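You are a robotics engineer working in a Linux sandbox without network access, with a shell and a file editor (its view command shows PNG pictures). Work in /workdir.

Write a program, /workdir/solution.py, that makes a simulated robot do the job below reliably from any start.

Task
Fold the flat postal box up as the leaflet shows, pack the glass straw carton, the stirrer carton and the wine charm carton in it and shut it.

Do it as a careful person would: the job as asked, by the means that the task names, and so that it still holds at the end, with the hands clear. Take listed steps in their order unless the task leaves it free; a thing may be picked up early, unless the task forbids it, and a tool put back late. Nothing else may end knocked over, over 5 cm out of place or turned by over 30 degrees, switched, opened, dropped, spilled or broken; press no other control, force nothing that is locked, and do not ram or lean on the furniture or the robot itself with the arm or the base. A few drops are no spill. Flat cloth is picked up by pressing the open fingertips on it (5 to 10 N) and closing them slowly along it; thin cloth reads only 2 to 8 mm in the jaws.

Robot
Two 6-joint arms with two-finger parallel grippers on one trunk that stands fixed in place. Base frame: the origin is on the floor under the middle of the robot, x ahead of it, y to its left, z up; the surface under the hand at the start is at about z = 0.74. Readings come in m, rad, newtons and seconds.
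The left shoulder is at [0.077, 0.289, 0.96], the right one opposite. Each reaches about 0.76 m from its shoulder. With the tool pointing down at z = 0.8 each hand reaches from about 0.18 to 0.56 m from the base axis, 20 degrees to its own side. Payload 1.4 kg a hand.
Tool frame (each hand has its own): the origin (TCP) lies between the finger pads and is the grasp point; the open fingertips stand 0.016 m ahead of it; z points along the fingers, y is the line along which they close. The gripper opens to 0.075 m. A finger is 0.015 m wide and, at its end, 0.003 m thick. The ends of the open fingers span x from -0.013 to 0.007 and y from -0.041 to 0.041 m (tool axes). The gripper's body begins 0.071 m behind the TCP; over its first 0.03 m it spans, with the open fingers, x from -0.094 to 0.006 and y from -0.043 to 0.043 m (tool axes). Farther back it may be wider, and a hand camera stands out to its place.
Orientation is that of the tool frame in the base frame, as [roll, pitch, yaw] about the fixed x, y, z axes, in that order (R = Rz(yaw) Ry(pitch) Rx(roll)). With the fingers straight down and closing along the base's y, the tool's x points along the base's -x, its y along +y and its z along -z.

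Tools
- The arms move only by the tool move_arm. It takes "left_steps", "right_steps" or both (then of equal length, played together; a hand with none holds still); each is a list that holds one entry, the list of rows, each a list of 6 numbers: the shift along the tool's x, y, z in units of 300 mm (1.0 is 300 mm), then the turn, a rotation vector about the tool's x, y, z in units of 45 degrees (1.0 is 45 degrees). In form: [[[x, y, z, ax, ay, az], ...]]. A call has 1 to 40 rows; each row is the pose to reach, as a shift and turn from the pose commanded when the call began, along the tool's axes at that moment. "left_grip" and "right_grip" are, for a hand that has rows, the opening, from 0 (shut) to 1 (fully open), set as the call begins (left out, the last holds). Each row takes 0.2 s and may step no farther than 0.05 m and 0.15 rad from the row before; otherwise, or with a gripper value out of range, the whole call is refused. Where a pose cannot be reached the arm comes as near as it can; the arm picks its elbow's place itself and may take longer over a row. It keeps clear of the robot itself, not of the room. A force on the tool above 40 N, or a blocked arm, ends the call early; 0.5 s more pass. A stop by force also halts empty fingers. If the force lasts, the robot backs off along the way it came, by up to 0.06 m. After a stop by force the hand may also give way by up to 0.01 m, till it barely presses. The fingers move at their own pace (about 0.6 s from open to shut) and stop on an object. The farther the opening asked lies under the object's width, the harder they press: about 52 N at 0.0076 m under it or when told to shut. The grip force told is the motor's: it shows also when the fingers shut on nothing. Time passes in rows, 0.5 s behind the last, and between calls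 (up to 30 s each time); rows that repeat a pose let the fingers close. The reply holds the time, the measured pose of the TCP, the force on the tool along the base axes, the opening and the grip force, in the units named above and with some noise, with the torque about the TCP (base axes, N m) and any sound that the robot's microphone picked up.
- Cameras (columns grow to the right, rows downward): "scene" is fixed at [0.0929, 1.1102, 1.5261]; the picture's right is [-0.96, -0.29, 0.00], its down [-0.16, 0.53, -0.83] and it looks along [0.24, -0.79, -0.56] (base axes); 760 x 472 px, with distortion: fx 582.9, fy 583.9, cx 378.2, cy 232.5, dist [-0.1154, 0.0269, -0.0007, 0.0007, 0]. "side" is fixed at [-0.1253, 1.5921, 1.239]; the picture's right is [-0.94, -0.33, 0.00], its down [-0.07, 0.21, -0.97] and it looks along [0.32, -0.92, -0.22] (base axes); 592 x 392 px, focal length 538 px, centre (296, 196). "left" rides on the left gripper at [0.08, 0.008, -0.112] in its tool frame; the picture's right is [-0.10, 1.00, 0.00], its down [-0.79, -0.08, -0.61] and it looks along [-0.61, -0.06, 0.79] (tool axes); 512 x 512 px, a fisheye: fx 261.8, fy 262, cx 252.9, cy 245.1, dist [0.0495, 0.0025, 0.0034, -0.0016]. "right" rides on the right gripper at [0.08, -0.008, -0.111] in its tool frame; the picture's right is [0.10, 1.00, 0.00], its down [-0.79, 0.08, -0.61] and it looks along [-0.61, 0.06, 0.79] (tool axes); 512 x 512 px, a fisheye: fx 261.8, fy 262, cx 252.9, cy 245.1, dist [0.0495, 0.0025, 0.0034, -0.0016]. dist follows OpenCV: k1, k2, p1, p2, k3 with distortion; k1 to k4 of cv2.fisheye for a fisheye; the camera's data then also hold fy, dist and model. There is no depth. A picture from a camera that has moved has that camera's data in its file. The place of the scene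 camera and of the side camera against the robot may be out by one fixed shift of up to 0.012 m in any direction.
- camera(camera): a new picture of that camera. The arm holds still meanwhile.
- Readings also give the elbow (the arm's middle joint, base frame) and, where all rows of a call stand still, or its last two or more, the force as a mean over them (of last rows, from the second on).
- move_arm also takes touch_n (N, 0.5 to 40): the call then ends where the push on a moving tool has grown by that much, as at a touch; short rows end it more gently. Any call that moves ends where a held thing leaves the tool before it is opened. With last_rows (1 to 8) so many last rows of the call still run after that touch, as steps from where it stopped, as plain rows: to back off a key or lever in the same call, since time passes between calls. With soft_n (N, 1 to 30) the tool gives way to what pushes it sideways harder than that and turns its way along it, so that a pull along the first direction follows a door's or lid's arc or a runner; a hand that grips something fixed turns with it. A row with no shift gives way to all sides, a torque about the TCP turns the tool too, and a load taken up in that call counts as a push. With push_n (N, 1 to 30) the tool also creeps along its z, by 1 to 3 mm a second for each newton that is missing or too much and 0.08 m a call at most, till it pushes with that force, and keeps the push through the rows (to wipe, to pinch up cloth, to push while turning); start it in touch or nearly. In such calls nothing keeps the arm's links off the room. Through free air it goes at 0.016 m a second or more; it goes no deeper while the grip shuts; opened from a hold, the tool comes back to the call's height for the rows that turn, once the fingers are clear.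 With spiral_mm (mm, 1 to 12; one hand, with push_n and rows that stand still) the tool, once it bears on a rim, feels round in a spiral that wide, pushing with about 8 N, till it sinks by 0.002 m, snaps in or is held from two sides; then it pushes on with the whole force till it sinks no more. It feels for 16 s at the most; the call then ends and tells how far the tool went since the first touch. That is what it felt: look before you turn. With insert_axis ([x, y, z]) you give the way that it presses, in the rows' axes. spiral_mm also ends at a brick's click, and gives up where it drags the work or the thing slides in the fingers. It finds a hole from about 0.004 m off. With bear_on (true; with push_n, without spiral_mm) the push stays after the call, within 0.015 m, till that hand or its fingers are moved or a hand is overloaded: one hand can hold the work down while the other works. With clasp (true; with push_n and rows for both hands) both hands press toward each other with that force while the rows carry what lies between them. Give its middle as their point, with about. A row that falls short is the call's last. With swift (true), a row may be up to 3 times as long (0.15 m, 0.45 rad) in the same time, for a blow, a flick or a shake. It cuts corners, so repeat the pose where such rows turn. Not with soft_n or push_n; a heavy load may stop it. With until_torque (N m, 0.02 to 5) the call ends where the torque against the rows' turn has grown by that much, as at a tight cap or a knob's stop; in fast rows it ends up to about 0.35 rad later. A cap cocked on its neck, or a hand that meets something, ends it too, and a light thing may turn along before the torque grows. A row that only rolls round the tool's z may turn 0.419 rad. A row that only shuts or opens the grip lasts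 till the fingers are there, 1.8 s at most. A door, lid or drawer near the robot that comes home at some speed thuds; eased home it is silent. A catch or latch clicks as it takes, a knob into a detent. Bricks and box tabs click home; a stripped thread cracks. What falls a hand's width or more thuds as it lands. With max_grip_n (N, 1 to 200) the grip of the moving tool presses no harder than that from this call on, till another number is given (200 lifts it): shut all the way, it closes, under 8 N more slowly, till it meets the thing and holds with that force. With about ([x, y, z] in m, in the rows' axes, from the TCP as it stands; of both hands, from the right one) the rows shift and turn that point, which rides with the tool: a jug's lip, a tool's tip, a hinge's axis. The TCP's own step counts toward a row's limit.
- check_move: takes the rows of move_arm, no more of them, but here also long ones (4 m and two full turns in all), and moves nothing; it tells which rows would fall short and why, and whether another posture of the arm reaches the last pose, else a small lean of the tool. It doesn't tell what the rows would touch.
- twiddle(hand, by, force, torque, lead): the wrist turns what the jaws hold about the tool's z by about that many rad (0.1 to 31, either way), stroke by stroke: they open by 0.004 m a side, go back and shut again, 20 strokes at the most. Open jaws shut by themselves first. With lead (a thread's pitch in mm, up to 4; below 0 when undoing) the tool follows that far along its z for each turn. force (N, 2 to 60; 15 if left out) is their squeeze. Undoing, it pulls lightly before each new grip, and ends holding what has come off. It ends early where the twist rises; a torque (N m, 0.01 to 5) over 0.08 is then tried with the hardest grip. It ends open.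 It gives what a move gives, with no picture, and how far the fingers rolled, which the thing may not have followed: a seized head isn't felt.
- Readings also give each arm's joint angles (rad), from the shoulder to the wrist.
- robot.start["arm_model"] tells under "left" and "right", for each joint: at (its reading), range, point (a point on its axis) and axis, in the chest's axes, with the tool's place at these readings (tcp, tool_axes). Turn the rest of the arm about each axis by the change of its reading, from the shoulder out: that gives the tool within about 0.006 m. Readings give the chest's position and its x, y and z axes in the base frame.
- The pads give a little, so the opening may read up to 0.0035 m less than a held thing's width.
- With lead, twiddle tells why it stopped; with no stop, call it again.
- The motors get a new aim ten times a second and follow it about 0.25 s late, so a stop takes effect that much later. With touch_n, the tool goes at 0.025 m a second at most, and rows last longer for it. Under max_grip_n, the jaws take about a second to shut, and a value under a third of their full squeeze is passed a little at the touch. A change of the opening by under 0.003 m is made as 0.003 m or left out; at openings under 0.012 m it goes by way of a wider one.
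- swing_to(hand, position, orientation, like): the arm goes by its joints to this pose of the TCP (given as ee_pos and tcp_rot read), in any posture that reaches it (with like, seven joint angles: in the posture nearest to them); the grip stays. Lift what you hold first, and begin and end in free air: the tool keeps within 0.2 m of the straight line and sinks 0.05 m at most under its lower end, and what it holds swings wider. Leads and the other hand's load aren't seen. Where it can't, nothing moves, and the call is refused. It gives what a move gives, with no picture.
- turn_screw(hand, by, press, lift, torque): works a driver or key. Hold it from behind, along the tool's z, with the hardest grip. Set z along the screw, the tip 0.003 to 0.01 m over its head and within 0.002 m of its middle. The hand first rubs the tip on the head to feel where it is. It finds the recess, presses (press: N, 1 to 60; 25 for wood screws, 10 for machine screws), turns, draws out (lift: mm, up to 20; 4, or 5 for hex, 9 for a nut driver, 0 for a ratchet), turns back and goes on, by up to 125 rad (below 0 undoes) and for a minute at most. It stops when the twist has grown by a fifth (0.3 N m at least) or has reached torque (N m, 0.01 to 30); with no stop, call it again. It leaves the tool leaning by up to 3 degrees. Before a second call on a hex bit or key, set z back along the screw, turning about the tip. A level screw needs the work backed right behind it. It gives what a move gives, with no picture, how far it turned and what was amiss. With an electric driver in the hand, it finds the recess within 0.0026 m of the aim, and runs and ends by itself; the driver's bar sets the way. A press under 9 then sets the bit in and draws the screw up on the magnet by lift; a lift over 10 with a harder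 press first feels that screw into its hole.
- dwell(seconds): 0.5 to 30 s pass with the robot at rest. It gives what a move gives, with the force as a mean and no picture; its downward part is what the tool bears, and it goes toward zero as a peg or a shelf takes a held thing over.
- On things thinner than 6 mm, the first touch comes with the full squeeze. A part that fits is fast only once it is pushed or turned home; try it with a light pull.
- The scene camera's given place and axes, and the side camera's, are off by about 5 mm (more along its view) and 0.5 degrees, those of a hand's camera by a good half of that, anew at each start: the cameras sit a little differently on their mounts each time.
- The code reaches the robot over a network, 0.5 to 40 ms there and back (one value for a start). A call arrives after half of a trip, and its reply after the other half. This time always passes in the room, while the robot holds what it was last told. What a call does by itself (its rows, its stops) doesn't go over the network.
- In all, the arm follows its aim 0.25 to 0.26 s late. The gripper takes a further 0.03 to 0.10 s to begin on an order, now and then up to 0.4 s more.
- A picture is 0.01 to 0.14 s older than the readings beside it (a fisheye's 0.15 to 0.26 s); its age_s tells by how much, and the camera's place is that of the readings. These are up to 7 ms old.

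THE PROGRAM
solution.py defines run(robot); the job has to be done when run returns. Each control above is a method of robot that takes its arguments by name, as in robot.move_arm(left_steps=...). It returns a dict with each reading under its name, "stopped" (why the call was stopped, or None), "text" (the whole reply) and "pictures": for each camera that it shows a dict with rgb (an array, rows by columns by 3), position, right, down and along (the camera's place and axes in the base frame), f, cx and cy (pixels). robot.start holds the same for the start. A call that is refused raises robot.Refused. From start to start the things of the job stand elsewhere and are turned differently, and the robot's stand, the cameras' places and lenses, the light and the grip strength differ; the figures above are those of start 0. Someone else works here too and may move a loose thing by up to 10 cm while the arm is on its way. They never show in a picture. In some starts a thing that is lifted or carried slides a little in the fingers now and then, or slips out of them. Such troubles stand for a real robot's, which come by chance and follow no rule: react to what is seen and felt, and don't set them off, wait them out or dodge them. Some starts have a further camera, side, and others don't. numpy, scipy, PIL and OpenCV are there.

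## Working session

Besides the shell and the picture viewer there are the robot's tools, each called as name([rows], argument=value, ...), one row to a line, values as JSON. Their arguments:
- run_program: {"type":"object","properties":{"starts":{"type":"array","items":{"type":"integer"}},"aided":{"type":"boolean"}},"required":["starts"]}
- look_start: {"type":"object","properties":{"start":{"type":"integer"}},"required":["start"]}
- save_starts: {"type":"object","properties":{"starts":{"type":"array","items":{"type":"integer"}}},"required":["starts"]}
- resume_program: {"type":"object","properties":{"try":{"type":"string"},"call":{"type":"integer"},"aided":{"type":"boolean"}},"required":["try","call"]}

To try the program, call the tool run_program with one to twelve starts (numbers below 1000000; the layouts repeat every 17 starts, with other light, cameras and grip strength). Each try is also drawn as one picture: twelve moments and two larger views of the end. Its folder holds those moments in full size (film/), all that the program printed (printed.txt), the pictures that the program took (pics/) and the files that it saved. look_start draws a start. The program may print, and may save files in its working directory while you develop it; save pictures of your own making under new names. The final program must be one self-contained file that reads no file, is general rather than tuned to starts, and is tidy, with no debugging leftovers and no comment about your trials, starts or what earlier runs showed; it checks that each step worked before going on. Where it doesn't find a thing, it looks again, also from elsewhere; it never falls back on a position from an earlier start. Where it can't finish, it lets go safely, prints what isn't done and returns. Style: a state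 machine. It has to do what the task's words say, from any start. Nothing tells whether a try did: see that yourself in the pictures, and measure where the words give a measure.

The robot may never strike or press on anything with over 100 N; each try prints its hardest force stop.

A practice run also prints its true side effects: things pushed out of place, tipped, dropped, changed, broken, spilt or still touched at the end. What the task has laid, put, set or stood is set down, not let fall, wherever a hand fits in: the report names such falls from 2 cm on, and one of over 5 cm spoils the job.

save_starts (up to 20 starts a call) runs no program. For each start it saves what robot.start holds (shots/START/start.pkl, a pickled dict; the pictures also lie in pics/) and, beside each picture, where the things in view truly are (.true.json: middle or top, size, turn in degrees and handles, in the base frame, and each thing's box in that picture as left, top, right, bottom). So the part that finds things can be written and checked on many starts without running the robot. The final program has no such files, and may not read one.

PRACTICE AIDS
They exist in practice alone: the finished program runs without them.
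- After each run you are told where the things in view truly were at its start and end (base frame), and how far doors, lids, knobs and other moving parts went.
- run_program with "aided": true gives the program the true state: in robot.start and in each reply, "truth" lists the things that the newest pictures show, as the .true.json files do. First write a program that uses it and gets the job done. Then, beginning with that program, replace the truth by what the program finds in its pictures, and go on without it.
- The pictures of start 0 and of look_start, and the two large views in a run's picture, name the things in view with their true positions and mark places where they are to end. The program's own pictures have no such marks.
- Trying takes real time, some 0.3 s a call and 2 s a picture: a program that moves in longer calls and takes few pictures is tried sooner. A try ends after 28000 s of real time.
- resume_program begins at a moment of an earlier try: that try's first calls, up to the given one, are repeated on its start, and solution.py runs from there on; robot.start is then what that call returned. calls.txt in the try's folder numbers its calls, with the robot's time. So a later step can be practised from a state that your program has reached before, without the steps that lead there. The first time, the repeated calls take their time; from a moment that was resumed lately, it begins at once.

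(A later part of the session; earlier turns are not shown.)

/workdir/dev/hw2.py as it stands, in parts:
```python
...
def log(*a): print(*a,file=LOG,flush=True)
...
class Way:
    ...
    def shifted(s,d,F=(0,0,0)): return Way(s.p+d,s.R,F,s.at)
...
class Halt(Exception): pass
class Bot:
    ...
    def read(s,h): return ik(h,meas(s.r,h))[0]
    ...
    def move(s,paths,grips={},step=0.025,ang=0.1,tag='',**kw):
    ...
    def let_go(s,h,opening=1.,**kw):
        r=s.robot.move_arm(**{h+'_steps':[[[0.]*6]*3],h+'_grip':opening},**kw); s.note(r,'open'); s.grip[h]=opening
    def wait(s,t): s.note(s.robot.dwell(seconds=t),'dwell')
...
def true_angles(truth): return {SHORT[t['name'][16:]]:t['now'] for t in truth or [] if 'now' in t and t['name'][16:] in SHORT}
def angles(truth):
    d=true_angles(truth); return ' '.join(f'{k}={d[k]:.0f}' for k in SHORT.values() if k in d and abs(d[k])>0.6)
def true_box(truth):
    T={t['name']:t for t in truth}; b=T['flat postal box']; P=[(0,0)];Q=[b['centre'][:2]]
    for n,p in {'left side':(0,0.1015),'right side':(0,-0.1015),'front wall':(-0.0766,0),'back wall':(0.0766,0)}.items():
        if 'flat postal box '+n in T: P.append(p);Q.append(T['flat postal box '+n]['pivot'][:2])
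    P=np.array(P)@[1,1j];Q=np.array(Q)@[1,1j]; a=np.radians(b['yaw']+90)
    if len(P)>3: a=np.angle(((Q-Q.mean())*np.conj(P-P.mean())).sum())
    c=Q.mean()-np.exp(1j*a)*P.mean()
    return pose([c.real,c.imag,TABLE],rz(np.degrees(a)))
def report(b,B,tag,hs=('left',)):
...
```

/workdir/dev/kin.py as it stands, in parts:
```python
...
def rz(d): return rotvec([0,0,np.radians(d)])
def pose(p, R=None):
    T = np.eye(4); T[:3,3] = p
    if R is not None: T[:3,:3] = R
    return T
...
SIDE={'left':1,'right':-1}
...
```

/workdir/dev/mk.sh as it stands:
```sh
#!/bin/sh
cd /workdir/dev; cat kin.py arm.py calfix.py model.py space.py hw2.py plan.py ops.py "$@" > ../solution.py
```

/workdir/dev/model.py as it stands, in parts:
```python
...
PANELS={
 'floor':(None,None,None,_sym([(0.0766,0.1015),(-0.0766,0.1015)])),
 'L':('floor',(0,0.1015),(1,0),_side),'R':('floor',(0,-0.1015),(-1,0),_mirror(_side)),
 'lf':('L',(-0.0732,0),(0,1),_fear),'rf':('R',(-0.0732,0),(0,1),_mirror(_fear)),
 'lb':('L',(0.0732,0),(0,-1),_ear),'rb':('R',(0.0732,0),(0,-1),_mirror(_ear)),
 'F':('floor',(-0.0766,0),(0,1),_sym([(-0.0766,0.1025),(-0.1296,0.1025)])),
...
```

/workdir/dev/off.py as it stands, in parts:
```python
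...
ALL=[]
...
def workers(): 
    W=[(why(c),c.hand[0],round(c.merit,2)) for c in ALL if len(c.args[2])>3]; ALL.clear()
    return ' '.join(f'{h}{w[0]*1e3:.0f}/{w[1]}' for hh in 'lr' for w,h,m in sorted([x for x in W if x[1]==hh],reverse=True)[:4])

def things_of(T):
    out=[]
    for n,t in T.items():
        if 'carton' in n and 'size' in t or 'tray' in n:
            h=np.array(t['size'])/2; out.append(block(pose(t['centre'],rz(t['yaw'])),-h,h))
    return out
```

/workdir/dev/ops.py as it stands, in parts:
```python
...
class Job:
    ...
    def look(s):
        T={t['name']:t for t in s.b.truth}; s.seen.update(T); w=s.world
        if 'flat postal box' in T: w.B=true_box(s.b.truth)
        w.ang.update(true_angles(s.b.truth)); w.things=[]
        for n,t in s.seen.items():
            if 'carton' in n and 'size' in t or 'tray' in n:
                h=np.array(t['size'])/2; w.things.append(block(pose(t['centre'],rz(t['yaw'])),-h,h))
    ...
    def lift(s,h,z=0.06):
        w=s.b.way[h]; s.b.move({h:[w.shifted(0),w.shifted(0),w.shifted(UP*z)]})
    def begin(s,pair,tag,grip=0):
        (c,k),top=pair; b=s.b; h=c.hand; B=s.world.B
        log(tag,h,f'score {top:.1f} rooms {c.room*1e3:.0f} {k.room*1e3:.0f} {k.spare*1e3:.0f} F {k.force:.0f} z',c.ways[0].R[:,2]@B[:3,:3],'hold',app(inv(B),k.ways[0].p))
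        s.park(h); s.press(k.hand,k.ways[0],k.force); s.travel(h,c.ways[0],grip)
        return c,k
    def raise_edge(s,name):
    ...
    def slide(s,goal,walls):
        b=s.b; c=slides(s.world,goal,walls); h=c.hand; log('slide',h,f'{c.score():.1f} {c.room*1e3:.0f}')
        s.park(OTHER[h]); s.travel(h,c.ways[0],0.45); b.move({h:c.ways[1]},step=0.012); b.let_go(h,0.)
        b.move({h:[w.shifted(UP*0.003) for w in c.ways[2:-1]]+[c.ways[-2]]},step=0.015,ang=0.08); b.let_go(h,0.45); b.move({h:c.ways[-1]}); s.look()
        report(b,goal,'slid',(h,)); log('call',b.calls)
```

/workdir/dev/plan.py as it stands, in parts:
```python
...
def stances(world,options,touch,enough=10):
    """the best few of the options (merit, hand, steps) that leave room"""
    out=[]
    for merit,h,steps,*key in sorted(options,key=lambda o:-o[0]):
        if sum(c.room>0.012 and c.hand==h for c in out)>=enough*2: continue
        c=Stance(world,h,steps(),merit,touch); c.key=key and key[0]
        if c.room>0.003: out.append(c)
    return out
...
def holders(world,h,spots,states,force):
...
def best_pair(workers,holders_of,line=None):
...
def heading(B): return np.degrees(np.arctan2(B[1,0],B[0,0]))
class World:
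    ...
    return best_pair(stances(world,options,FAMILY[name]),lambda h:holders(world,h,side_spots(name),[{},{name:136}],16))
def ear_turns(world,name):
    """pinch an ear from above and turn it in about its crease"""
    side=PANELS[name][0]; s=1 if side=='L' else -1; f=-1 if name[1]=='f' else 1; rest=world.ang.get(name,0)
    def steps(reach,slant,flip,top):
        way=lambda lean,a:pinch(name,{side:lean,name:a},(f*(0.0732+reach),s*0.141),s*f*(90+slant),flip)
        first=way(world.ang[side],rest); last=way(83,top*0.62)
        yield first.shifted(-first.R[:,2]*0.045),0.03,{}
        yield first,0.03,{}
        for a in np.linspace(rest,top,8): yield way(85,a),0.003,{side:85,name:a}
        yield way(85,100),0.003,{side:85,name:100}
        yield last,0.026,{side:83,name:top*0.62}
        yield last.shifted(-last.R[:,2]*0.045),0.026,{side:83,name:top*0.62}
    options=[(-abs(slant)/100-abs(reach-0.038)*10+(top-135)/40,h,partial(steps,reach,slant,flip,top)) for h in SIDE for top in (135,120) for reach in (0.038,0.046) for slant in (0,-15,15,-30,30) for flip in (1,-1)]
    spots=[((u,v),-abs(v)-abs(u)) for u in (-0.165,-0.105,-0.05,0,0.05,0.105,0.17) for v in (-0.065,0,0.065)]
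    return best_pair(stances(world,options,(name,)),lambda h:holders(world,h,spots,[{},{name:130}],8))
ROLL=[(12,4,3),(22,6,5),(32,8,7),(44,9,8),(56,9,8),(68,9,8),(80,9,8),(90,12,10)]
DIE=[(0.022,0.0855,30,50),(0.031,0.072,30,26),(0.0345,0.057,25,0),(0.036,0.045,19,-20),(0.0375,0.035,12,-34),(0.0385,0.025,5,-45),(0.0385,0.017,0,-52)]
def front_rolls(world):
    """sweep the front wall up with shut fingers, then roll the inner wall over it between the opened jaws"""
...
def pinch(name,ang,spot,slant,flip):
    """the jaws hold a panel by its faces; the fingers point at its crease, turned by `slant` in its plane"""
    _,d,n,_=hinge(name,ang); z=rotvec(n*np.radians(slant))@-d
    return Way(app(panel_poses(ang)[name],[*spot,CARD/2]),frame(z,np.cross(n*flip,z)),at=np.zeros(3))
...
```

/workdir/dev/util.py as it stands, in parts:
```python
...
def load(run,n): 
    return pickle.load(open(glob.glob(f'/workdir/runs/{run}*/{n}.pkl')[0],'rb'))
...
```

```bash
cd /workdir/dev; cat ops.py e1.py; cat kin.py arm.py
```

```text
PARK={h:Way([0.33,0.08+0.3*s,0.97],DOWN) for h,s in SIDE.items()}
class Job:
    def __init__(s,b): s.b=b; s.world=World(np.eye(4)); s.seen={}; s.rng=np.random.default_rng(0); s.world.ang=b.ang
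    def look(s):
        T={t['name']:t for t in s.b.truth}; s.seen.update(T); w=s.world
        if 'flat postal box' in T: w.B=true_box(s.b.truth)
        w.ang.update(true_angles(s.b.truth)); w.things=[]
        for n,t in s.seen.items():
            if 'carton' in n and 'size' in t or 'tray' in n:
                h=np.array(t['size'])/2; w.things.append(block(pose(t['centre'],rz(t['yaw'])),-h,h))
    def arm_balls(s,h):
        b=s.b; return [balls(h,ik(h,T)[0],b.r[h+'_opening']) for T in (b.way[h].T,b.cmd[h])]
    def route(s,h,goal,opening):
        others=s.arm_balls(OTHER[h]); blocks=s.world.panels()+s.world.things; start=s.b.way[h]
        def room(q):
            P=balls(h,q,opening)
            return min(gaps(P,blocks).min(),gaps(P,SLAB).min()-0.01,(P[:,2]-RADII).min()-TABLE,min(apart(P,Q) for Q in others)-0.015),P[0]
        q0,q1=ik(h,start.T)[0],ik(h,goal.T)[0]; ends=[room(q0),room(q1)]
        def path(via):
            qs=[q0]+via+[q1]; out=[]
            for a,c in zip(qs,qs[1:]):
                n=int(np.abs((c-a)*[1.5,1.5,1.3,1,1,0.6]).max()/0.07)+1; out+=[a+(c-a)*t for t in np.arange(1,n+1)/n]
            for q in out[len(out)//2::3]+out:
                r,p=room(q)
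                if r<min(0.022,*(e+0.2*np.linalg.norm(p-k) for e,k in ends))-0.003: return None
            return [Way(app(T,goal.at),T[:3,:3],at=goal.at) for T in (links(h,q)[4] for q in out)]
        def raised(w,d):
            q,m=ik(h,w.shifted(np.array(d)).T); return np.clip(q,LIM[:,0]+0.08,LIM[:,1]-0.08)
        park=ik(h,PARK[h].T)[0]
        tries=[[]]+[v for z in (0.05,0.11,0.18) for a,c in [(raised(start,UP*z),raised(goal,UP*z))] for v in ([a],[c],[a,c],[a,park,c])]
        for k in range(150):
            jog=lambda:s.rng.normal([0,0.04*SIDE[h],0.1],0.06)
            via=tries[k] if k<len(tries) else [raised(start,jog())]+[park]*(k%2)+[raised(goal,jog())]
            ways=path(via)
            if ways: return ways
        raise Halt(f'no free way for the {h} arm {ends}')
    def travel(s,h,goal,grip=None,**kw):
        b=s.b; opening=max(b.r[h+'_opening'],0.075*(grip or 0)) if grip!=0 else 0
        if grip==0 and b.grip[h]!=0: b.let_go(h,0.)
        b.move({h:s.route(h,goal,opening)},{} if grip is None else {h:grip},step=0.04,ang=0.14,**kw)
    def park(s,h): s.travel(h,PARK[h])
    def press(s,h,w,force,grip=0):
        s.travel(h,w.shifted(UP*0.06),grip); s.b.move({h:[w.shifted(UP*0.012),w.shifted(UP*0.005),w.shifted(UP*0.001),w.shifted(0,-UP*3),w.shifted(0,-UP*force)]})
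    def lift(s,h,z=0.06):
        w=s.b.way[h]; s.b.move({h:[w.shifted(0),w.shifted(0),w.shifted(UP*z)]})
    def begin(s,pair,tag,grip=0):
        (c,k),top=pair; b=s.b; h=c.hand; B=s.world.B
        log(tag,h,f'score {top:.1f} rooms {c.room*1e3:.0f} {k.room*1e3:.0f} {k.spare*1e3:.0f} F {k.force:.0f} z',c.ways[0].R[:,2]@B[:3,:3],'hold',app(inv(B),k.ways[0].p))
        s.park(h); s.press(k.hand,k.ways[0],k.force); s.travel(h,c.ways[0],grip)
        return c,k
    def raise_edge(s,name):
        b=s.b; c,k=s.begin(edge_lifts(s.world,name),'lift '+name,1); h=c.hand; B=s.world.B; out=B[:3,:3]@hinge(name,{})[1]; edge=c.ways[5]
        A=lambda:"/".join(f"{true_angles(b.truth).get(n,0):.1f}" for n in FAMILY[name][:3 if name=='I' else 1])
        b.move({k.hand:k.ways[0].shifted(0,-UP*k.force+out*3)})
        for attempt in range(4):
            b.move({h:c.ways[1:4]+[edge.shifted(0,-UP*3-out*6)]},step=0.005); z0=b.at(h)[2]; o=f'{(z0-TABLE)*1e3:.1f}:'
            for up in np.arange(-1.5,5,0.7):
                b.move({h:edge.shifted(0,UP*up-out*6)}); rise=b.at(h)[2]-z0; o+=f' {rise*1e3:.1f}={A()}'
                if rise>(0.006 if name=='I' else 0.0018): break
            b.move({h:[edge.shifted(0,UP*(up-0.7)),edge.shifted(out*0.01)]},step=0.005); o+=' | '+A()
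            b.move({h:[c.ways[3].shifted(out*0.01,-UP*3)]+c.ways[3:5]},step=0.005); o+=' | '+A()
            for w in c.ways[6::2]+c.ways[-1:]:
                b.move({h:w},step=0.003); e=b.at(h)-w.p; o+=f' {A()}({e@out*1e3:.0f},{e[2]*1e3:.0f})'
                if e@out<-0.014: break
            w=b.way[h]; b.move({h:[w.shifted(0),w.shifted(out*0.02),w.shifted(out*0.025+UP*0.02)]}); log(o)
            if e@out>-0.014: break
        b.move({h:b.way[h].shifted(UP*0.03)}); s.lift(k.hand); s.look(); log('->',angles(b.truth),'call',b.calls)
    def sweep(s,pair,tag,wait=12,back=3,loud=False):
        b=s.b; c,k=s.begin(pair,tag); h=c.hand; B=s.world.B; o=''
        for w in c.ways[1:]:
            b.move({h:w},step=0.008); o+=f' {true_angles(b.truth).get(tag,0):.0f}'
            if loud: report(b,B,' ',(h,))
        log(o); b.wait(wait); report(b,B,'held',SIDE)
        if back:
            b.move({h:[x.shifted(0) for x in c.ways[-2:-2-back:-1]]+[c.ways[-1-back].shifted(UP*0.06)]}); s.lift(k.hand); s.look(); log('->',angles(b.truth),'call',b.calls)
        return c,k
    def slide(s,goal,walls):
        b=s.b; c=slides(s.world,goal,walls); h=c.hand; log('slide',h,f'{c.score():.1f} {c.room*1e3:.0f}')
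        s.park(OTHER[h]); s.travel(h,c.ways[0],0.45); b.move({h:c.ways[1]},step=0.012); b.let_go(h,0.)
        b.move({h:[w.shifted(UP*0.003) for w in c.ways[2:-1]]+[c.ways[-2]]},step=0.015,ang=0.08); b.let_go(h,0.45); b.move({h:c.ways[-1]}); s.look()
        report(b,goal,'slid',(h,)); log('call',b.calls)
def need(ok):
    if not ok: raise Halt('failed')
def experiment(b):
    j=Job(b); j.look(); w=j.world
    for n in 'LR':
        j.raise_edge(n); need(w.ang[n]>4)
        j.sweep(side_sweeps(w,n),n); need(w.ang[n]>60)
    for e in ('lf','rf','lb','rb'): j.sweep(ear_sweeps(w,e),e); need(w.ang[e]>60)
    j.slide(pose([0.42,0.2,TABLE],rz(60)),'LR')
    j.raise_edge('I')
import numpy as np
import cv2
from itertools import product
from functools import partial, lru_cache
from scipy.spatial.transform import Rotation as Rot

def rotvec(v):
    v = np.asarray(v, float); a = np.linalg.norm(v)
    if a < 1e-12: return np.eye(3)
    k = v / a; K = np.array([[0,-k[2],k[1]],[k[2],0,-k[0]],[-k[1],k[0],0]])
    return np.eye(3) + np.sin(a)*K + (1-np.cos(a))*K@K
def logrot(R): return Rot.from_matrix(R).as_rotvec()
def rx(d): return rotvec([np.radians(d),0,0])
def ry(d): return rotvec([0,np.radians(d),0])
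def rz(d): return rotvec([0,0,np.radians(d)])
def pose(p, R=None):
    T = np.eye(4); T[:3,3] = p
    if R is not None: T[:3,:3] = R
    return T
def inv(T):
    return pose(-T[:3,:3].T@T[:3,3], T[:3,:3].T)
def app(T,P): return np.asarray(P,float)@T[:3,:3].T+T[:3,3]
def unit(v):
    v = np.asarray(v, float); return v/np.linalg.norm(v)
def frame(z, x):
    z = unit(z); x = np.asarray(x,float); x = unit(x - z*(x@z))
    return np.column_stack([x, np.cross(z,x), z])
def rpy(R): return Rot.from_matrix(R).as_euler('xyz')
def from_rpy(a): return Rot.from_euler('xyz', a).as_matrix()
DOWN=frame([0,0,-1],[-1,0,0])
SIDE={'left':1,'right':-1}
LIM=np.array([[-2.58,3.01],[-1.535,2.059],[0.035,3.054],[-1.535,1.535],[0.035,3.106],[-2.059,2.059]])
R0=np.array([[0,0,1.],[0,1,0],[-1,0,0]])
def ik(hand,T):
    """joint angles (6) as read, and margin to limits (rad); margin<0: unreachable"""
    s=SIDE[hand]; R=T[:3,:3]
    W=T[:3,3]-R@np.array([0.044,0,0.1663])-np.array([0.06,0.3*s,0.96])
    a1=np.arctan2(W[1],W[0]); c,n=np.cos(a1),np.sin(a1)
    M=np.array([[c,n,0],[-n,c,0],[0,0,1]])@R@R0.T
    phi=np.arctan2(-M[2,0],M[0,0]); a5=np.arcsin(np.clip(M[1,0],-1,1)); a6=np.arctan2(-M[1,2],M[1,1])
    if phi<-np.pi/2: phi+=2*np.pi
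    r=np.hypot(W[0],W[1])-0.02-0.074*np.cos(phi); z=W[2]+0.074*np.sin(phi)
    L1,L2,g=0.264,np.hypot(0.245,0.06),np.arctan2(0.06,0.245)
    d=np.hypot(r,z); ce=(d*d-L1*L1-L2*L2)/(2*L1*L2)
    e=np.arccos(np.clip(ce,-1,1))
    q2=np.arctan2(r,z)-np.arctan2(L2*np.sin(e),L1+L2*np.cos(e)); q3=e+g
    q4=phi-q2-q3+np.pi/2
    q=np.array([-s*a1,q2,q3,q4,np.pi/2+s*a5,-s*a6])
    m=min((q-LIM[:,0]).min(),(LIM[:,1]-q).min(),(L1+L2-0.009-d)*10)
    return q,m
def links(hand,q):
    """shoulder, elbow, wrist pitch, wrist centre, tool pose"""
    s=SIDE[hand]; A=rotvec([0,0,-s*q[0]]); p0=np.array([0.06,0.3*s,0.96])+A@[0.02,0,0]
    p1=p0+A@rotvec([0,q[1],0])@[0,0,0.264]
    B=A@rotvec([0,q[1]+q[2]-np.pi/2,0]); p2=p1+B@[0.245,0,0.06]
    C=B@rotvec([0,q[3],0]); p3=p2+C@[0.074,0,0]
    R=C@rotvec([0,0,s*(q[4]-np.pi/2)])@rotvec([-s*q[5],0,0])@R0
    return p0,p1,p2,p3,pose(p3+R@[0.044,0,0.1663],R),C
CAM_R=np.array([[0,1,0],[-0.7915,0,-0.6112],[-0.6112,0,0.7915]])
def look_pose(cam_pos, target, down):
    al=unit(np.array(target,float)-cam_pos); rt=unit(np.cross(down,al)); dn=np.cross(al,rt)
    R=np.column_stack([rt,dn,al])@CAM_R; u,_,vt=np.linalg.svd(R); R=u@vt
    return pose(np.array(cam_pos)-R@np.array([0.08,0,-0.112]),R)
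def jac(hand,q):
    s=SIDE[hand]; p0,p1,p2,p3,T,C=links(hand,q); y=C[:,1]
    ax=np.array([[0,0,-s],y,y,y,s*C[:,2],-s*T[:3,2]]); pt=np.array([[0.06,0.3*s,0.96],p0,p1,p2,p3,p3])
    return np.vstack([np.cross(ax,T[:3,3]-pt).T,ax.T])
# ---- how the real arm differs from its readings
STIFF=np.array([80,80,80,40,11,10.])                 # N m per rad of command ahead of the joint
DRAG=np.array([4.5,12.5,9.,8.,8.5,6.])*1e-3          # rad by which a joint trails its command
FLEX=np.array([1.5,0.7,0.7,4.3,2.8,3.])*1e-3         # rad per N m that the readings do not show
PLAY=np.array([3.3,0.6,0.,0.2,1.1,0.4])*1e-3         # rad of backlash
ARM_MEAN=np.r_[np.zeros(6),0,0,-0.002,-0.002,-0.015,0,np.zeros(6)]
ARM_SIGMA=np.r_[0.008,0.014,0.01,0.033,0.026,0.03,0.009,0.003,0.003,0.004,0.005,0.002,0.003,0.002,0.003,[0.005]*3]
def small(d): return pose(d[:3],rotvec(d[3:]))
def weight_torque(h,q):
    p0,p1,p2,p3,T,C=links(h,q); y=C[:,1]; s=SIDE[h]
    m=np.array([1.3,0.9,0.45,0.35,0.65]); c=np.array([(p0+p1)/2,(p1+p2)/2,(p2+p3)/2,p3+T[:3,2]*0.02,app(T,[-0.038,0,-0.09])])
    out=[0.]
    for j,(a,p) in enumerate(zip((y,y,y,s*C[:,2],-s*T[:3,2]),(p0,p1,p2,p3,p3))):
        d=m[j:]@(c[j:]-p)*9.81; out.append(a[1]*d[0]-a[0]*d[1])
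    return np.array(out)
def bent(h,q,sense,tau=0.):
    return q+FLEX*(weight_torque(h,q)-tau)-PLAY*sense
def real_pose(h,x,q):
    o=np.array([0.06,0.3*SIDE[h],0.96]); R=rotvec(x[9:12])
    return pose(o+x[6:9]-R@o,R)@links(h,q+x[:6])[4]
def joints_for(h,x,T):
    o=np.array([0.06,0.3*SIDE[h],0.96]); R=rotvec(x[9:12])
    q,_=ik(h,inv(pose(o+x[6:9]-R@o,R))@T)
    return q-x[:6]
```

```bash
cd /workdir/dev; cat off.py t1.py lg.sh show.py view.py; ls /workdir /workdir/start0/pics /workdir/v | head -60; ls /workdir/runs | tail -5
```

```text
from util import *
NOLOG=1
for f in ('arm','calfix','space','hw2','plan','view'): exec(open(f'/workdir/dev/{f}.py').read())
_old=Stance.__init__
ALL=[]
def _new(s,world,h,steps,merit=0.,touch=()):
    steps=list(steps); _old(s,world,h,steps,merit,touch); s.args=(world,h,steps,touch); ALL.append(s)
Stance.__init__=_new
def why(s):
    world,h,steps,touch=s.args; o=[]
    for i,(way,opening,ang) in enumerate(steps):
        w=way.within(world.B); q,m=ik(h,w.T); mm=np.minimum(q-LIM[:,0],LIM[:,1]-q)
        o.append((m*0.1,f'ik{i}:J{mm.argmin()+1 if mm.min()<=m+1e-9 else "reach"}')); P=balls(h,q,opening)
        for n,bl in zip(PANELS,world.panels(ang)):
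            g=gaps(P,[bl]); g[:FINGERS]+=0.008 if n not in touch else 1; o.append((g.min(),f'{n}{i}:b{g.argmin()}'))
        o+=[(gaps(P,SLAB).min()-0.015,f'slab{i}'),(gaps(P,world.things).min(),f'thing{i}'),((P[:,2]-RADII)[FINGERS:].min()-TABLE,f'table{i}')]
    v,n=min(o); return v,n
def workers(): 
    W=[(why(c),c.hand[0],round(c.merit,2)) for c in ALL if len(c.args[2])>3]; ALL.clear()
    return ' '.join(f'{h}{w[0]*1e3:.0f}/{w[1]}' for hh in 'lr' for w,h,m in sorted([x for x in W if x[1]==hh],reverse=True)[:4])

def things_of(T):
    out=[]
    for n,t in T.items():
        if 'carton' in n and 'size' in t or 'tray' in n:
            h=np.array(t['size'])/2; out.append(block(pose(t['centre'],rz(t['yaw'])),-h,h))
    return out
from off import *
import time
def show(n,r):
    (p,top)=r
    return f'{n}:{top:.1f}{p[0].hand[0]}' if p else f'{n}:--'
for c in ((0.36,0.17),(0.40,0.17),(0.44,0.17),(0.40,0.23)):
  for a in (0,20,40,60,80,100,120):
    B=pose([*c,0.74],rz(a)); t=time.time(); o=[]
    for e in ('lf','rf','lb','rb'): o.append(show(e,ear_turns(World(B,{'L':80,'R':80}),e)))
    ALL.clear()
    print(c,a,' '.join(o),f'{time.time()-t:.0f}s',flush=True)
#!/bin/sh
cat $(ls -d /workdir/runs/* | sort | tail -1)/log.txt
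import sys,glob,pickle,cv2,numpy as np
# show.py run name[:x0,y0,x1,y1] ... -> v/a.png
run=sorted(glob.glob('/workdir/runs/*'))[-1] if sys.argv[1]=='-' else glob.glob(f'/workdir/runs/{int(sys.argv[1]):03d}_*')[0]
H=int(sys.argv[2]); cols=int(sys.argv[3]); ims=[]
for a in sys.argv[4:]:
    n,_,c=a.partition(':')
    if n.startswith('film'):
        im=cv2.imread(sorted(glob.glob(f'{run}/film/*'))[int(n[4:])])
    else: d=pickle.load(open(f'{run}/{n}.pkl','rb')); im=(d['p'] if 'p' in d else d if 'rgb' in d else list(d['pictures'].values())[0])['rgb'][...,::-1]
    if c: x0,y0,x1,y1=map(int,c.split(',')); im=im[y0:y1,x0:x1]
    im=cv2.resize(np.ascontiguousarray(im),(int(im.shape[1]*H/im.shape[0]),H),interpolation=cv2.INTER_CUBIC)
    cv2.putText(im,n,(4,16),0,0.55,(0,255,255),2); ims.append(im)
rows=[np.hstack(ims[i:i+cols]) for i in range(0,len(ims),cols)]; W=max(r.shape[1] for r in rows)
cv2.imwrite('/workdir/v/a.png',np.vstack([np.pad(r,((0,0),(0,W-r.shape[1]),(0,0))) for r in rows]))
# offline sketch of arms and box
def sketch(arms,B,ang,name='../v/a.png',eyes=((1.2,0.2,1.1),(0.4,1.1,1.0),(0.4,0.201,1.9)),size=400,blocks=()):
    ims=[]
    for eye in eyes:
        eye=np.array(eye,float); c=B[:3,3]+[0,0,0.06]; al=unit(c-eye); rt=unit(np.cross(al,[0,0,1.] if al[2]>-0.99 else [1,0,0.])); dn=np.cross(al,rt); f=size*np.linalg.norm(c-eye)/0.62
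        pr=lambda P:(lambda X:(X[...,:2]/X[...,2:]*f+size/2,X[...,2]))((np.asarray(P)-eye)@np.array([rt,dn,al]).T)
        im=np.full((size,size,3),255,np.uint8); items=[]
        for n,T in panel_poses(ang).items():
            P=np.array(PANELS[n][3]); uv,z=pr(app(B@T,np.c_[P,np.full(len(P),CARD/2)])); flat=abs(T[2,2])>0.999 and T[2,3]<0.01
            items.append((9 if flat else z.mean(),'p',uv,0))
        for k,P in enumerate(arms):
            uv,z=pr(P); items+=[(z[i],'b',uv[i],(RADII[i]*f/z[i],k)) for i in range(len(P))]
        for z,t,uv,r in sorted(items,key=lambda i:-i[0]):
            if t=='p': cv2.fillPoly(im,[np.int32(uv)],(150,200,230)); cv2.polylines(im,[np.int32(uv)],True,(0,60,90),1)
            else: cv2.circle(im,tuple(np.int32(uv)),max(1,int(r[0])),((230,170,150),(150,200,150),(170,150,230))[r[1]%3],-1); cv2.circle(im,tuple(np.int32(uv)),max(1,int(r[0])),(60,60,60),1)
        ims.append(im)
    im=np.hstack(ims)
    if name: cv2.imwrite(name,im)
    return im
/workdir:
dev
pics
runs
shots
solution.py
start0
v

/workdir/start0/pics:
000_left.json
000_left.png
000_right.json
000_right.png
000_scene.json
000_scene.png
000_side.json
000_side.png

/workdir/v:
a.png
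all0.png
all1.png
b.png
box.png
leaf.png
left.png
ortho.png
028_start0
029_start0
030_start0
031_start0
032_start0
```

View /workdir/start0/pics/000_scene.png

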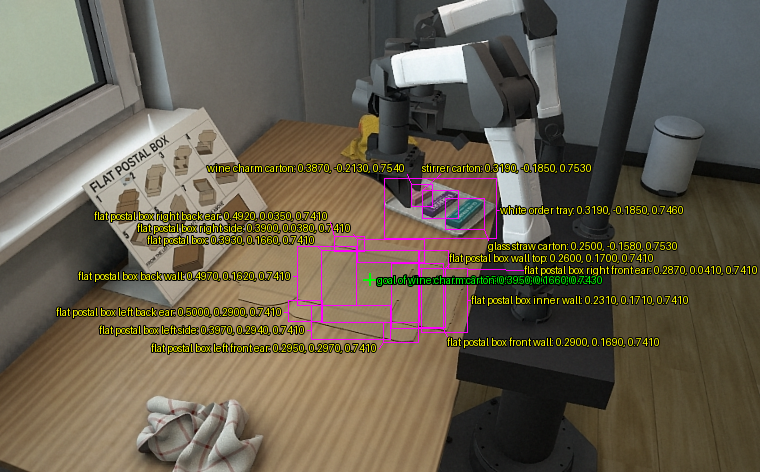

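View /workdir/v/leaf.png

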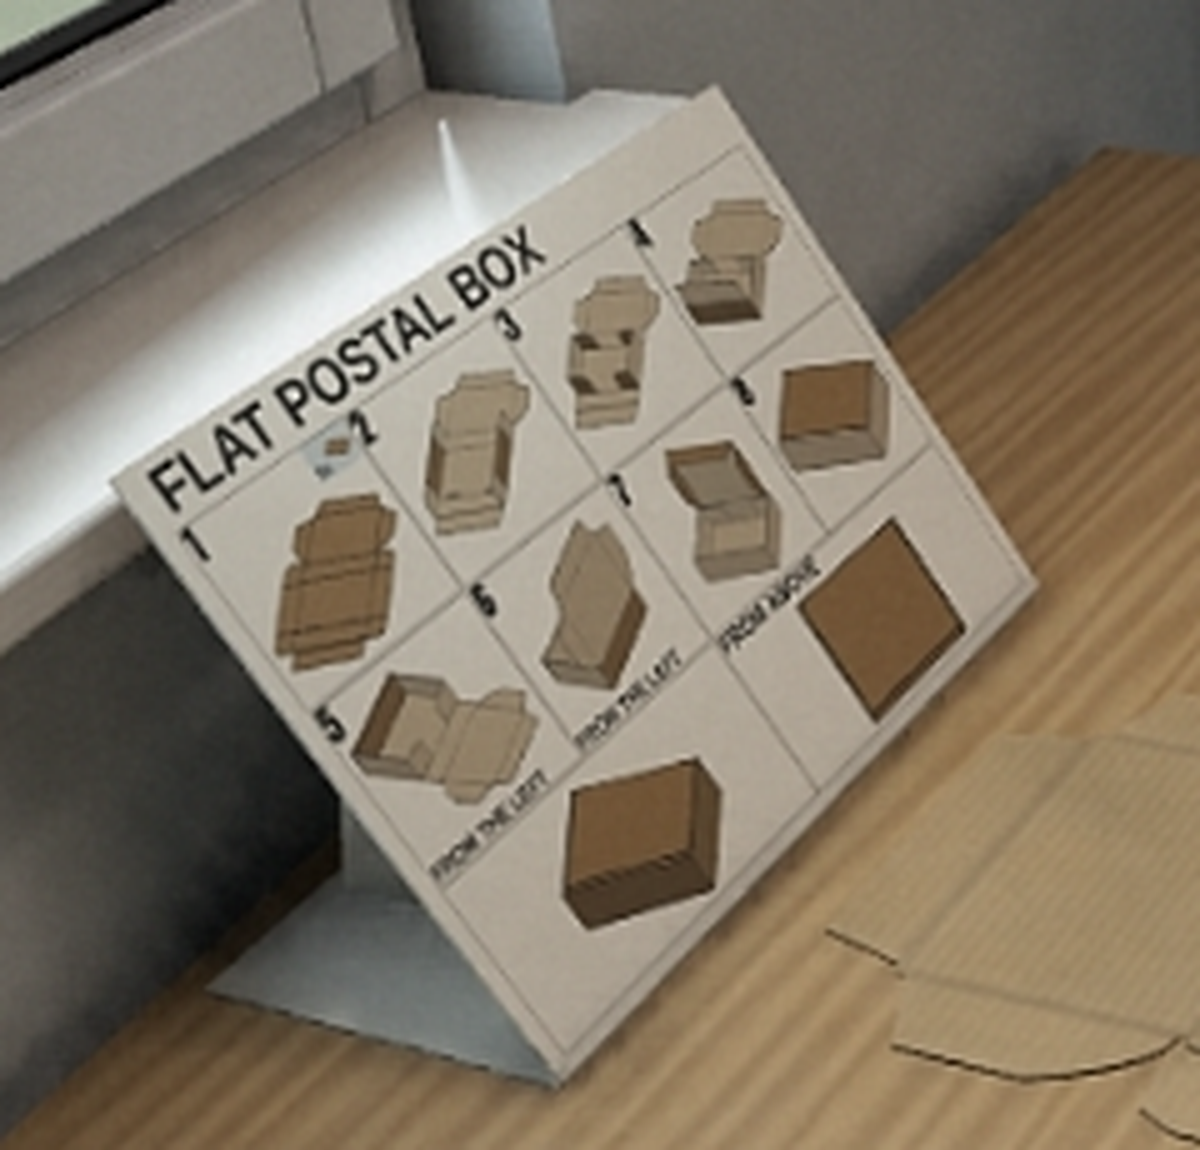

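```bash
cd /workdir; cat runs/032_start0/log.txt | cut -c1-260; python3 -c "
import json
d=json.load(open('shots/0/pics/000_scene.true.json')) if False else None
import glob
f=glob.glob('shots/0/**/*scene.true.json',recursive=True)[0]
for t in json.load(open(f)): print(t)
" | cut -c1-330
```

```text
lift L left score 1.7 rooms 29 49 21 F 19 z [ 0.     -0.0698 -0.9976] hold [-0.05  -0.02   0.001]
-0.5: -0.1=0.0 0.0=0.0 -0.0=0.0 -0.0=0.1 0.2=0.2 0.3=0.2 1.1=1.2 1.4=1.6 1.7=1.9 2.4=2.6 | 1.0 | 1.0 1.6(-1,-2) 9.3(-1,-1) 14.9(-1,-2) 22.7(-1,-3) 37.3(-1,-2) 37.4(-1,-2)
-> L=15 call 28
L left score 2.2 rooms 35 34 37 F 16 z [ 0.     -0.5299 -0.848 ] hold [-0.05   0.02   0.001]
 15 14 28 40 52 68 77 93 109 123 135
held t=80 | l (2 77 28) e(2 4 -3) F(-1 -3 -1) g0 | r (-49 25 8) e(1 5 7) F(-0 -1 -16) g0 | box 0 1 1 -0 0 L=136 lf=-3 lb=-3
-> L=81 lf=-1 lb=-1 call 47
lift R right score 1.7 rooms 29 31 20 F 19 z [ 0.      0.0698 -0.9976] hold [-0.05   0.02   0.001]
3.0: -0.2=2.0 0.4=3.1 0.5=3.2 1.0=3.8 1.5=4.3 1.8=4.7 | 0.9 | 0.8 4.5(1,1) 10.8(1,1) 15.1(1,-1) 20.7(2,-3) 33.4(3,-3) 33.4(3,-3)
-> L=81 R=12 lf=-1 lb=-1 call 70
R right score 2.3 rooms 35 49 21 F 16 z [ 0.      0.5299 -0.848 ] hold [0.05  0.01  0.001]
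 12 12 15 26 32 42 59 73 85 100 113 132
held t=166 | l (49 11 1) e(-1 1 -0) F(1 -0 -17) g0 | r (-6 -83 25) e(-6 -10 -6) F(2 7 -4) g0 | box -1 1 1 0 0 L=80 R=133 lf=-1 lb=-1
-> L=80 R=79 lf=-1 lb=-1 call 90
lf left score 1.0 rooms 22 19 19 F 10 z [ 0.  0. -1.] hold [ 0.    -0.05   0.001]
 -1 11 19 19 19 19 19 19 19
held t=206 | l (-90 90 38) e(-36 16 -4) F(10 -4 -8) g0 | r (7 -51 6) e(7 -1 5) F(-1 1 -12) g0 | box 12 -3 2 -3 1 F=-2 T=2 L=100 R=78 lf=20 lb=-1
-> T=1 L=81 R=78 lf=7 lb=-1 call 106
HALT failed
calls 106
time_s
things
```

```bash
cd /workdir/dev; cat >> ops.py <<'EOF'
    def turn_ear(s,name):
        b=s.b; c,k=s.begin(ear_turns(s.world,name),name,0.4); h=c.hand; B=s.world.B; o=''
        b.move({h:c.ways[1]},step=0.012); b.let_go(h,0.)
        for w in c.ways[2:10]:
            b.move({h:w}); A=true_angles(b.truth); o+=f' {A.get(name,0):.0f}/{A.get(PANELS[name][0],0):.0f}'
        log(o); b.wait(8); report(b,B,'held',SIDE)
        b.move({h:c.ways[10:12]}); b.let_go(h,0.35); b.move({h:c.ways[12]},step=0.015); s.lift(k.hand); s.look(); log('->',angles(b.truth),'call',b.calls)
    def roll_front(s):
        b=s.b; c,k=s.begin(front_rolls(s.world),'front'); h=c.hand; B=s.world.B
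        for w in c.ways[1:-7]: b.move({h:w},step=0.008); report(b,B,' ',(h,))
        log('call',b.calls)
        for w in c.ways[-7:]: b.move({h:w},{h:0.53},step=0.005); report(b,B,' ',(h,))
        log('call',b.calls)
        return c,k
EOF
cat > e1.py <<'EOF'
START='0'; RESUME=(32,90)
def need(ok):
    if not ok: raise Halt('failed')
def experiment(b):
    j=Job(b); j.look(); w=j.world
    j.slide(pose([0.40,0.23,TABLE],rz(80)),'LR')
    for e in ('lf','rf','lb','rb'): j.turn_ear(e); need(w.ang[e]>55)
EOF
./mk.sh e1.py
```

```text
(no output)
```

resume_program(try="032_start0", call=90, aided=true)

```text
start 0: the program crashed; ended at 233 s after 26 calls; force stops 0; side effects: none; picture: runs/033_start0/film.png
truly, at the start (base frame, m): flat postal box middle [0.393, 0.166, 0.741], turned -92.0 degrees; glass straw carton middle [0.25, -0.158, 0.753], turned 71.0 degrees; flat postal box inside top [0.395, 0.166, 0.743], turned -92.0 degrees; stirrer carton middle [0.319, -0.185, 0.753], turned 68.0 degrees; wine charm carton middle [0.387, -0.213, 0.754], turned 65.0 degrees; white order tray middle [0.319, -0.185, 0.746], turned 68.0 degrees; flat postal box front wall middle [0.29, 0.169, 0.741], turned to -0.0 degrees (shut 90.0, open 0.0); flat postal box wall top middle [0.26, 0.17, 0.741], turned to -0.0 degrees (shut 90.0, open 0.0); flat postal box right front ear middle [0.287, 0.041, 0.741], turned to -0.0 degrees (shut 90.0, open 0.0); flat postal box inner wall middle [0.231, 0.171, 0.741], turned to 0.0 degrees (shut 90.0, open 0.0); flat postal box right side middle [0.39, 0.038, 0.741], turned to 0.0 degrees (shut 90.0, open 0.0); flat postal box left front ear middle [0.295, 0.297, 0.741], turned to -0.0 degrees (shut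 90.0, open 0.0); flat postal box back wall middle [0.497, 0.162, 0.741], turned to -0.0 degrees (shut 90.0, open 0.0); flat postal box left side middle [0.397, 0.294, 0.741], turned to 0.0 degrees (shut 90.0, open 0.0); flat postal box right back ear middle [0.492, 0.035, 0.741], turned to 0.0 degrees (shut 90.0, open 0.0); flat postal box left back ear middle [0.5, 0.29, 0.741], turned to 0.0 degrees (shut 90.0, open 0.0)
truly, at the end (base frame, m): flat postal box middle [0.399, 0.229, 0.742], turned -10.0 degrees; glass straw carton middle [0.25, -0.158, 0.753], turned 71.0 degrees; flat postal box inside top [0.399, 0.231, 0.743], turned -10.0 degrees; stirrer carton middle [0.319, -0.185, 0.753], turned 68.0 degrees; wine charm carton middle [0.387, -0.213, 0.754], turned 65.0 degrees; flat postal box left front ear middle [0.309, 0.165, 0.772], turned to 79.4 degrees (shut 90.0, open 0.0); flat postal box right front ear middle [0.486, 0.11, 0.767], turned to 0.0 degrees (shut 90.0, open 0.0); flat postal box inner wall middle [0.37, 0.069, 0.742], turned to 0.2 degrees (shut 90.0, open 0.0); flat postal box wall top middle [0.375, 0.098, 0.742], turned to -0.2 degrees (shut 90.0, open 0.0); flat postal box left side middle [0.295, 0.248, 0.768], turned to 80.8 degrees (shut 90.0, open 0.0); flat postal box front wall middle [0.381, 0.128, 0.742], turned to 0.0 degrees (shut 90.0, open 0.0); flat postal box right side middle [0.504, 0.211, 0.768], turned to 78.3 degrees (shut 90.0, open 0.0); flat postal box left back ear middle [0.312, 0.349, 0.768], turned to -1.0 degrees (shut 90.0, open 0.0); flat postal box back wall middle [0.417, 0.331, 0.742], turned to -0.1 degrees (shut 90.0, open 0.0); flat postal box right back ear middle [0.522, 0.311, 0.768],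 turned to -0.1 degrees (shut 90.0, open 0.0); white order tray middle [0.319, -0.185, 0.746], turned 68.0 degrees
truly, parts that move: flat postal box front wall turns from 90 (shut) to 0 (open) degrees: -0 at the start, -0.7 to 0.2 on the way, 0 at the end; flat postal box wall top turns from 90 (shut) to 0 (open) degrees: -0 at the start, -0.2 to 0.1 on the way, -0.2 at the end; flat postal box right front ear turns from 90 (shut) to 0 (open) degrees: -0 at the start, -0 to -0 on the way, 0 at the end; flat postal box inner wall turns from 90 (shut) to 0 (open) degrees: 0 at the start, 0 to 0.5 on the way, 0.2 at the end; flat postal box right side turns from 90 (shut) to 0 (open) degrees: 0 at the start, 0 to 132.9 on the way, 78.3 at the end; flat postal box left front ear turns from 90 (shut) to 0 (open) degrees: -0 at the start, -3 to 134.6 on the way, 79.4 at the end; flat postal box back wall turns from 90 (shut) to 0 (open) degrees: -0 at the start, -0.4 to 0.1 on the way, -0.1 at the end; flat postal box left side turns from 90 (shut) to 0 (open) degrees: 0 at the start, 0 to 136 on the way, 80.8 at the end
Traceback (most recent call last):
  File "solution.py", line 260, in run
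    try: experiment(b)
         ~~~~~~~~~~^^^
  File "solution.py", line 567, in experiment
    for e in ('lf','rf','lb','rb'): j.turn_ear(e); need(w.ang[e]>55)
                                    ~~~~~~~~~~^^^
  File "solution.py", line 548, in turn_ear
    b=s.b; c,k=s.begin(ear_turns(s.world,name),name,0.4); h=c.hand; B=s.world.B; o=''
               ~~~~~~~^^^^^^^^^^^^^^^^^^^^^^^^^^^^^^^^^^
  File "solution.py", line 512, in begin
    (c,k),top=pair; b=s.b; h=c.hand; B=s.world.B
    ^^^^^
TypeError: cannot unpack non-iterable NoneType object
```

```bash
/workdir/dev/lg.sh
```

```text
slide left 1.0 29
slid t=188 | l (-1 116 88) e(-1 1 1) F(1 1 3) g34 | box -1 1 2 0 0 L=81 R=78 lf=-1 lb=-1
call 97
lf left score 1.6 rooms 23 41 43 F 8 z [ 0.     -0.1633 -0.9866] hold [-0.165 -0.065  0.001]
 -1/85 18/85 37/85 57/86 76/86 96/85 115/85 135/85
held t=226 | l (-48 80 41) e(-1 1 -2) F(1 0 2) g2 | r (-163 -65 6) e(2 -0 5) F(-0 -0 -8) g0 | box 0 -0 2 0 0 F=-1 L=85 R=78 lf=135 lb=-1
-> L=81 R=78 lf=79 lb=-1 call 116
calls 116
```

```bash
cd /workdir/dev; cat >> off.py <<'EOF'

import glob
def world_at(run,call=10**6):
    R=pickle.load(open(glob.glob(f'/workdir/runs/{run:03d}_*/rec.pkl')[0],'rb')); seen={}; w=World(np.eye(4))
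    for k in R:
        if k['call']>call: break
        t=k['r'].get('truth') or []; seen.update({x['name']:x for x in t}); w.ang.update(k['ang']); w.ang.update(true_angles(t))
        if any(x['name']=='flat postal box' for x in t): w.B=true_box(t)
    w.things=things_of(seen); return w
EOF
cat > t2.py <<'EOF'
from off import *
import time
w=world_at(33); print(w.B[:3,3],heading(w.B),w.ang)
for e in ('rf','lb','rb'):
    t=time.time(); r=ear_turns(w,e); print(e,r[1],workers(),time.time()-t)
EOF
python3 t2.py
```

```text
[0.3988 0.2292 0.74  ] 79.82004074352383 {'F': 0.0, 'T': -0.2, 'rf': 0.0, 'I': 0.2, 'R': 78.3, 'lf': 79.4, 'B': -0.1, 'L': 80.8, 'rb': -0.1, 'lb': -1.0, 'D': 0.1, 'lw': 0.0, 'P': 0.0, 'rw': 0.1}
rf -99 l-2/ik0:J4 l-2/ik0:J4 l-4/ik0:J4 l-4/ik0:J4 r-99/ik9:Jreach r-99/ik9:Jreach r-101/ik9:Jreach r-102/ik9:Jreach 0.7543721199035645
lb 1.745 l31/lw1:b0 l31/B2:b1 l30/L9:b13 l29/L9:b3 r-141/ik9:Jreach r-143/ik9:Jreach r-143/ik12:Jreach r-143/ik12:Jreach 0.9971227645874023
rb -99 l0/ik0:J4 l0/ik0:J4 l-1/ik0:J4 l-1/ik0:J4 r-245/ik0:Jreach r-245/ik0:Jreach r-252/ik0:Jreach r-252/ik0:Jreach 0.7722601890563965
```

```bash
cd /workdir/dev; python3 - <<'EOF'
import re
s=open('plan.py').read()
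old=s[s.index('def ear_turns'):s.index('ROLL=[')]
new='''def ear_turns(world,name):
    """pinch an ear from above and turn it in about its crease"""
    side=PANELS[name][0]; s=1 if side=='L' else -1; f=-1 if name[1]=='f' else 1; rest=world.ang.get(name,0)
    def steps(reach,slant,flip,top):
        way=lambda lean,a:pinch(name,{side:lean,name:a},(f*(0.0732+reach),s*0.141),s*f*(90+slant),flip)
        first,last=way(world.ang[side],rest),way(83,top*0.6); first.R,last.R=way(88,rest).R,way(88,top*0.6).R
        yield first.shifted(-first.R[:,2]*0.038),0.03,{}
        yield first,0.03,{}
        for a in np.linspace(rest,top,8): yield way(86,a),0.003,{side:86,name:a}
        yield last,0.026,{side:83,name:top*0.6}
        yield last.shifted(-last.R[:,2]*0.038),0.026,{side:83,name:top*0.6}
    options=[(-abs(slant)/100-abs(reach-0.038)*10+(top-135)/40,h,partial(steps,reach,slant,flip,top))
             for h in SIDE for top in (135,120,95) if top>rest+60 or top==135 for reach in (0.038,0.046) for slant in (0,-15,15,-30,30) for flip in (1,-1)]
    spots=[((u,v),-abs(v)-abs(u)) for u in (-0.165,-0.105,-0.05,0,0.05,0.105,0.17) for v in (-0.065,0,0.065)]
    return best_pair(stances(world,options,(name,)),lambda h:holders(world,h,spots,[{},{name:130}],8))
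'''
open('plan.py','w').write(s.replace(old,new))
s=open('ops.py').read()
s=s.replace("b.move({h:c.ways[10:12]}); b.let_go(h,0.35); b.move({h:c.ways[12]},step=0.015)","b.move({h:c.ways[10]}); b.let_go(h,0.35); b.move({h:c.ways[11]},step=0.015)")
open('ops.py','w').write(s)
EOF
python3 t2.py
cat > t1.py <<'EOF'
from off import *
import time,sys
def show(n,r):
    (p,top)=r
    return f'{n}:{top:4.1f}{p[0].hand[0]}' if p else f'{n}:  -- '
for c in eval(sys.argv[1]):
  for a in (-30,0,30,60,90,120,150,180):
    B=pose([*c,0.74],rz(a)); t=time.time(); o=[]
    for e in ('lf','rf','lb','rb'): o.append(show(e,ear_turns(World(B,{'L':80,'R':80}),e)))
    ALL.clear()
    print(c,f'{a:4d}',' '.join(o),flush=True)
EOF
python3 t1.py "((0.36,0.17),(0.42,0.17))" > /tmp/a.txt & python3 t1.py "((0.36,0.26),(0.42,0.26))" > /tmp/b.txt; wait; paste /tmp/a.txt /tmp/b.txt
```

```text
[0.3988 0.2292 0.74  ] 79.82004074352383 {'F': 0.0, 'T': -0.2, 'rf': 0.0, 'I': 0.2, 'R': 78.3, 'lf': 79.4, 'B': -0.1, 'L': 80.8, 'rb': -0.1, 'lb': -1.0, 'D': 0.1, 'lw': 0.0, 'P': 0.0, 'rw': 0.1}
rf 0.9265974860714696 l21/R9:b8 l20/ik0:J6 l19/ik0:J6 l19/ik0:J6 r-43/ik9:Jreach r-46/ik9:Jreach r-69/ik9:Jreach r-73/ik9:Jreach 2.053144693374634
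lb 1.745 l32/B1:b3 l32/B1:b3 l32/B1:b3 l31/B1:b1 r-135/ik9:Jreach r-135/ik9:Jreach r-136/ik9:Jreach r-136/ik9:Jreach 1.185347557067871
rb 1.4846604926468712 l23/ik0:J6 l23/ik0:J6 l22/R9:b9 l21/R9:b9 r-226/ik9:Jreach r-227/ik0:Jreach r-227/ik0:Jreach r-227/ik0:Jreach 1.3270764350891113
(0.36, 0.17)  -30 lf: 1.3l rf:  --  lb: 0.3l rb: 1.8r	(0.36, 0.26)  -30 lf: 1.0l rf:  --  lb:  --  rb: 0.7r
(0.36, 0.17)    0 lf: 0.6l rf:-7.2l lb: 1.3l rb: 1.2r	(0.36, 0.26)    0 lf: 0.1l rf: 0.9r lb: 0.7l rb:-0.0l
(0.36, 0.17)   30 lf:  --  rf: 0.4r lb: 1.7l rb:  -- 	(0.36, 0.26)   30 lf:  --  rf:-6.1l lb: 1.6l rb:  -- 
(0.36, 0.17)   60 lf:  --  rf: 1.1r lb: 1.8l rb: 1.3l	(0.36, 0.26)   60 lf:  --  rf: 0.4l lb: 1.7l rb: 1.0l
(0.36, 0.17)   90 lf: 1.5l rf: 0.6l lb: 1.7l rb: 1.5l	(0.36, 0.26)   90 lf: 1.5l rf: 0.9l lb: 1.7l rb: 1.5l
(0.36, 0.17)  120 lf: 1.7r rf:  --  lb:  --  rb: 1.5l	(0.36, 0.26)  120 lf: 1.0l rf:  --  lb:  --  rb: 1.4l
(0.36, 0.17)  150 lf: 1.8r rf: 0.3l lb:  --  rb: 1.3l	(0.36, 0.26)  150 lf: 0.7r rf:  --  lb:  --  rb: 0.9l
(0.36, 0.17)  180 lf: 1.2r rf: 1.3l lb:-7.2l rb: 0.6l	(0.36, 0.26)  180 lf:-0.0l rf: 0.7l lb: 0.9r rb: 0.1l
(0.42, 0.17)  -30 lf: 1.1l rf: 1.6r lb:-0.0l rb: 1.6r	(0.42, 0.26)  -30 lf: 0.6l rf:-0.8l lb:  --  rb: 0.5l
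(0.42, 0.17)    0 lf: 0.4l rf:-5.7l lb: 0.7l rb:  -- 	(0.42, 0.26)    0 lf: 0.7l rf:-7.3l lb: 0.5l rb: 0.0l
(0.42, 0.17)   30 lf:  --  rf: 0.7r lb: 1.8l rb:  -- 	(0.42, 0.26)   30 lf:-0.0l rf: 0.4l lb: 1.7l rb:  -- 
(0.42, 0.17)   60 lf: 1.6l rf: 0.7l lb: 1.8l rb:  -- 	(0.42, 0.26)   60 lf: 1.6l rf: 0.7l lb: 1.7l rb: 1.0l
(0.42, 0.17)   90 lf: 1.6l rf:  --  lb: 1.8l rb: 1.5l	(0.42, 0.26)   90 lf: 1.5l rf: 1.0l lb: 1.7l rb: 1.4l
(0.42, 0.17)  120 lf: 1.7r rf:  --  lb: 0.9r rb: 1.5l	(0.42, 0.26)  120 lf: 0.6l rf:  --  lb: 1.5l rb: 1.4l
(0.42, 0.17)  150 lf: 1.6r rf:-0.0l lb: 1.6r rb: 1.1l	(0.42, 0.26)  150 lf: 0.5l rf:  --  lb:-0.7l rb: 0.6l
(0.42, 0.17)  180 lf:  --  rf: 0.7l lb:-5.7l rb: 0.4l	(0.42, 0.26)  180 lf:-0.0l rf: 0.5l lb:-7.3l rb: 0.6l
```

```bash
cd /workdir/dev; cat > e1.py <<'EOF'
START='0'; RESUME=(33,116)
def need(ok):
    if not ok: raise Halt('failed')
def experiment(b):
    j=Job(b); j.look(); w=j.world
    for e in ('rf','lb','rb'):
        for k in range(2):
            if w.ang.get(e,0)<65: j.turn_ear(e)
        need(w.ang[e]>55)
    j.slide(pose([0.41,0.19,TABLE],rz(85)),'LR')
    j.raise_edge('I')
EOF
sed -i 's/^    except Halt as e: log(.HALT.,e)/    except Halt as e: log("HALT",e)\n    except Exception:\n        import traceback; log(traceback.format_exc()[-700:])/' hw2.py
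./mk.sh e1.py
```

```text
(no output)
```

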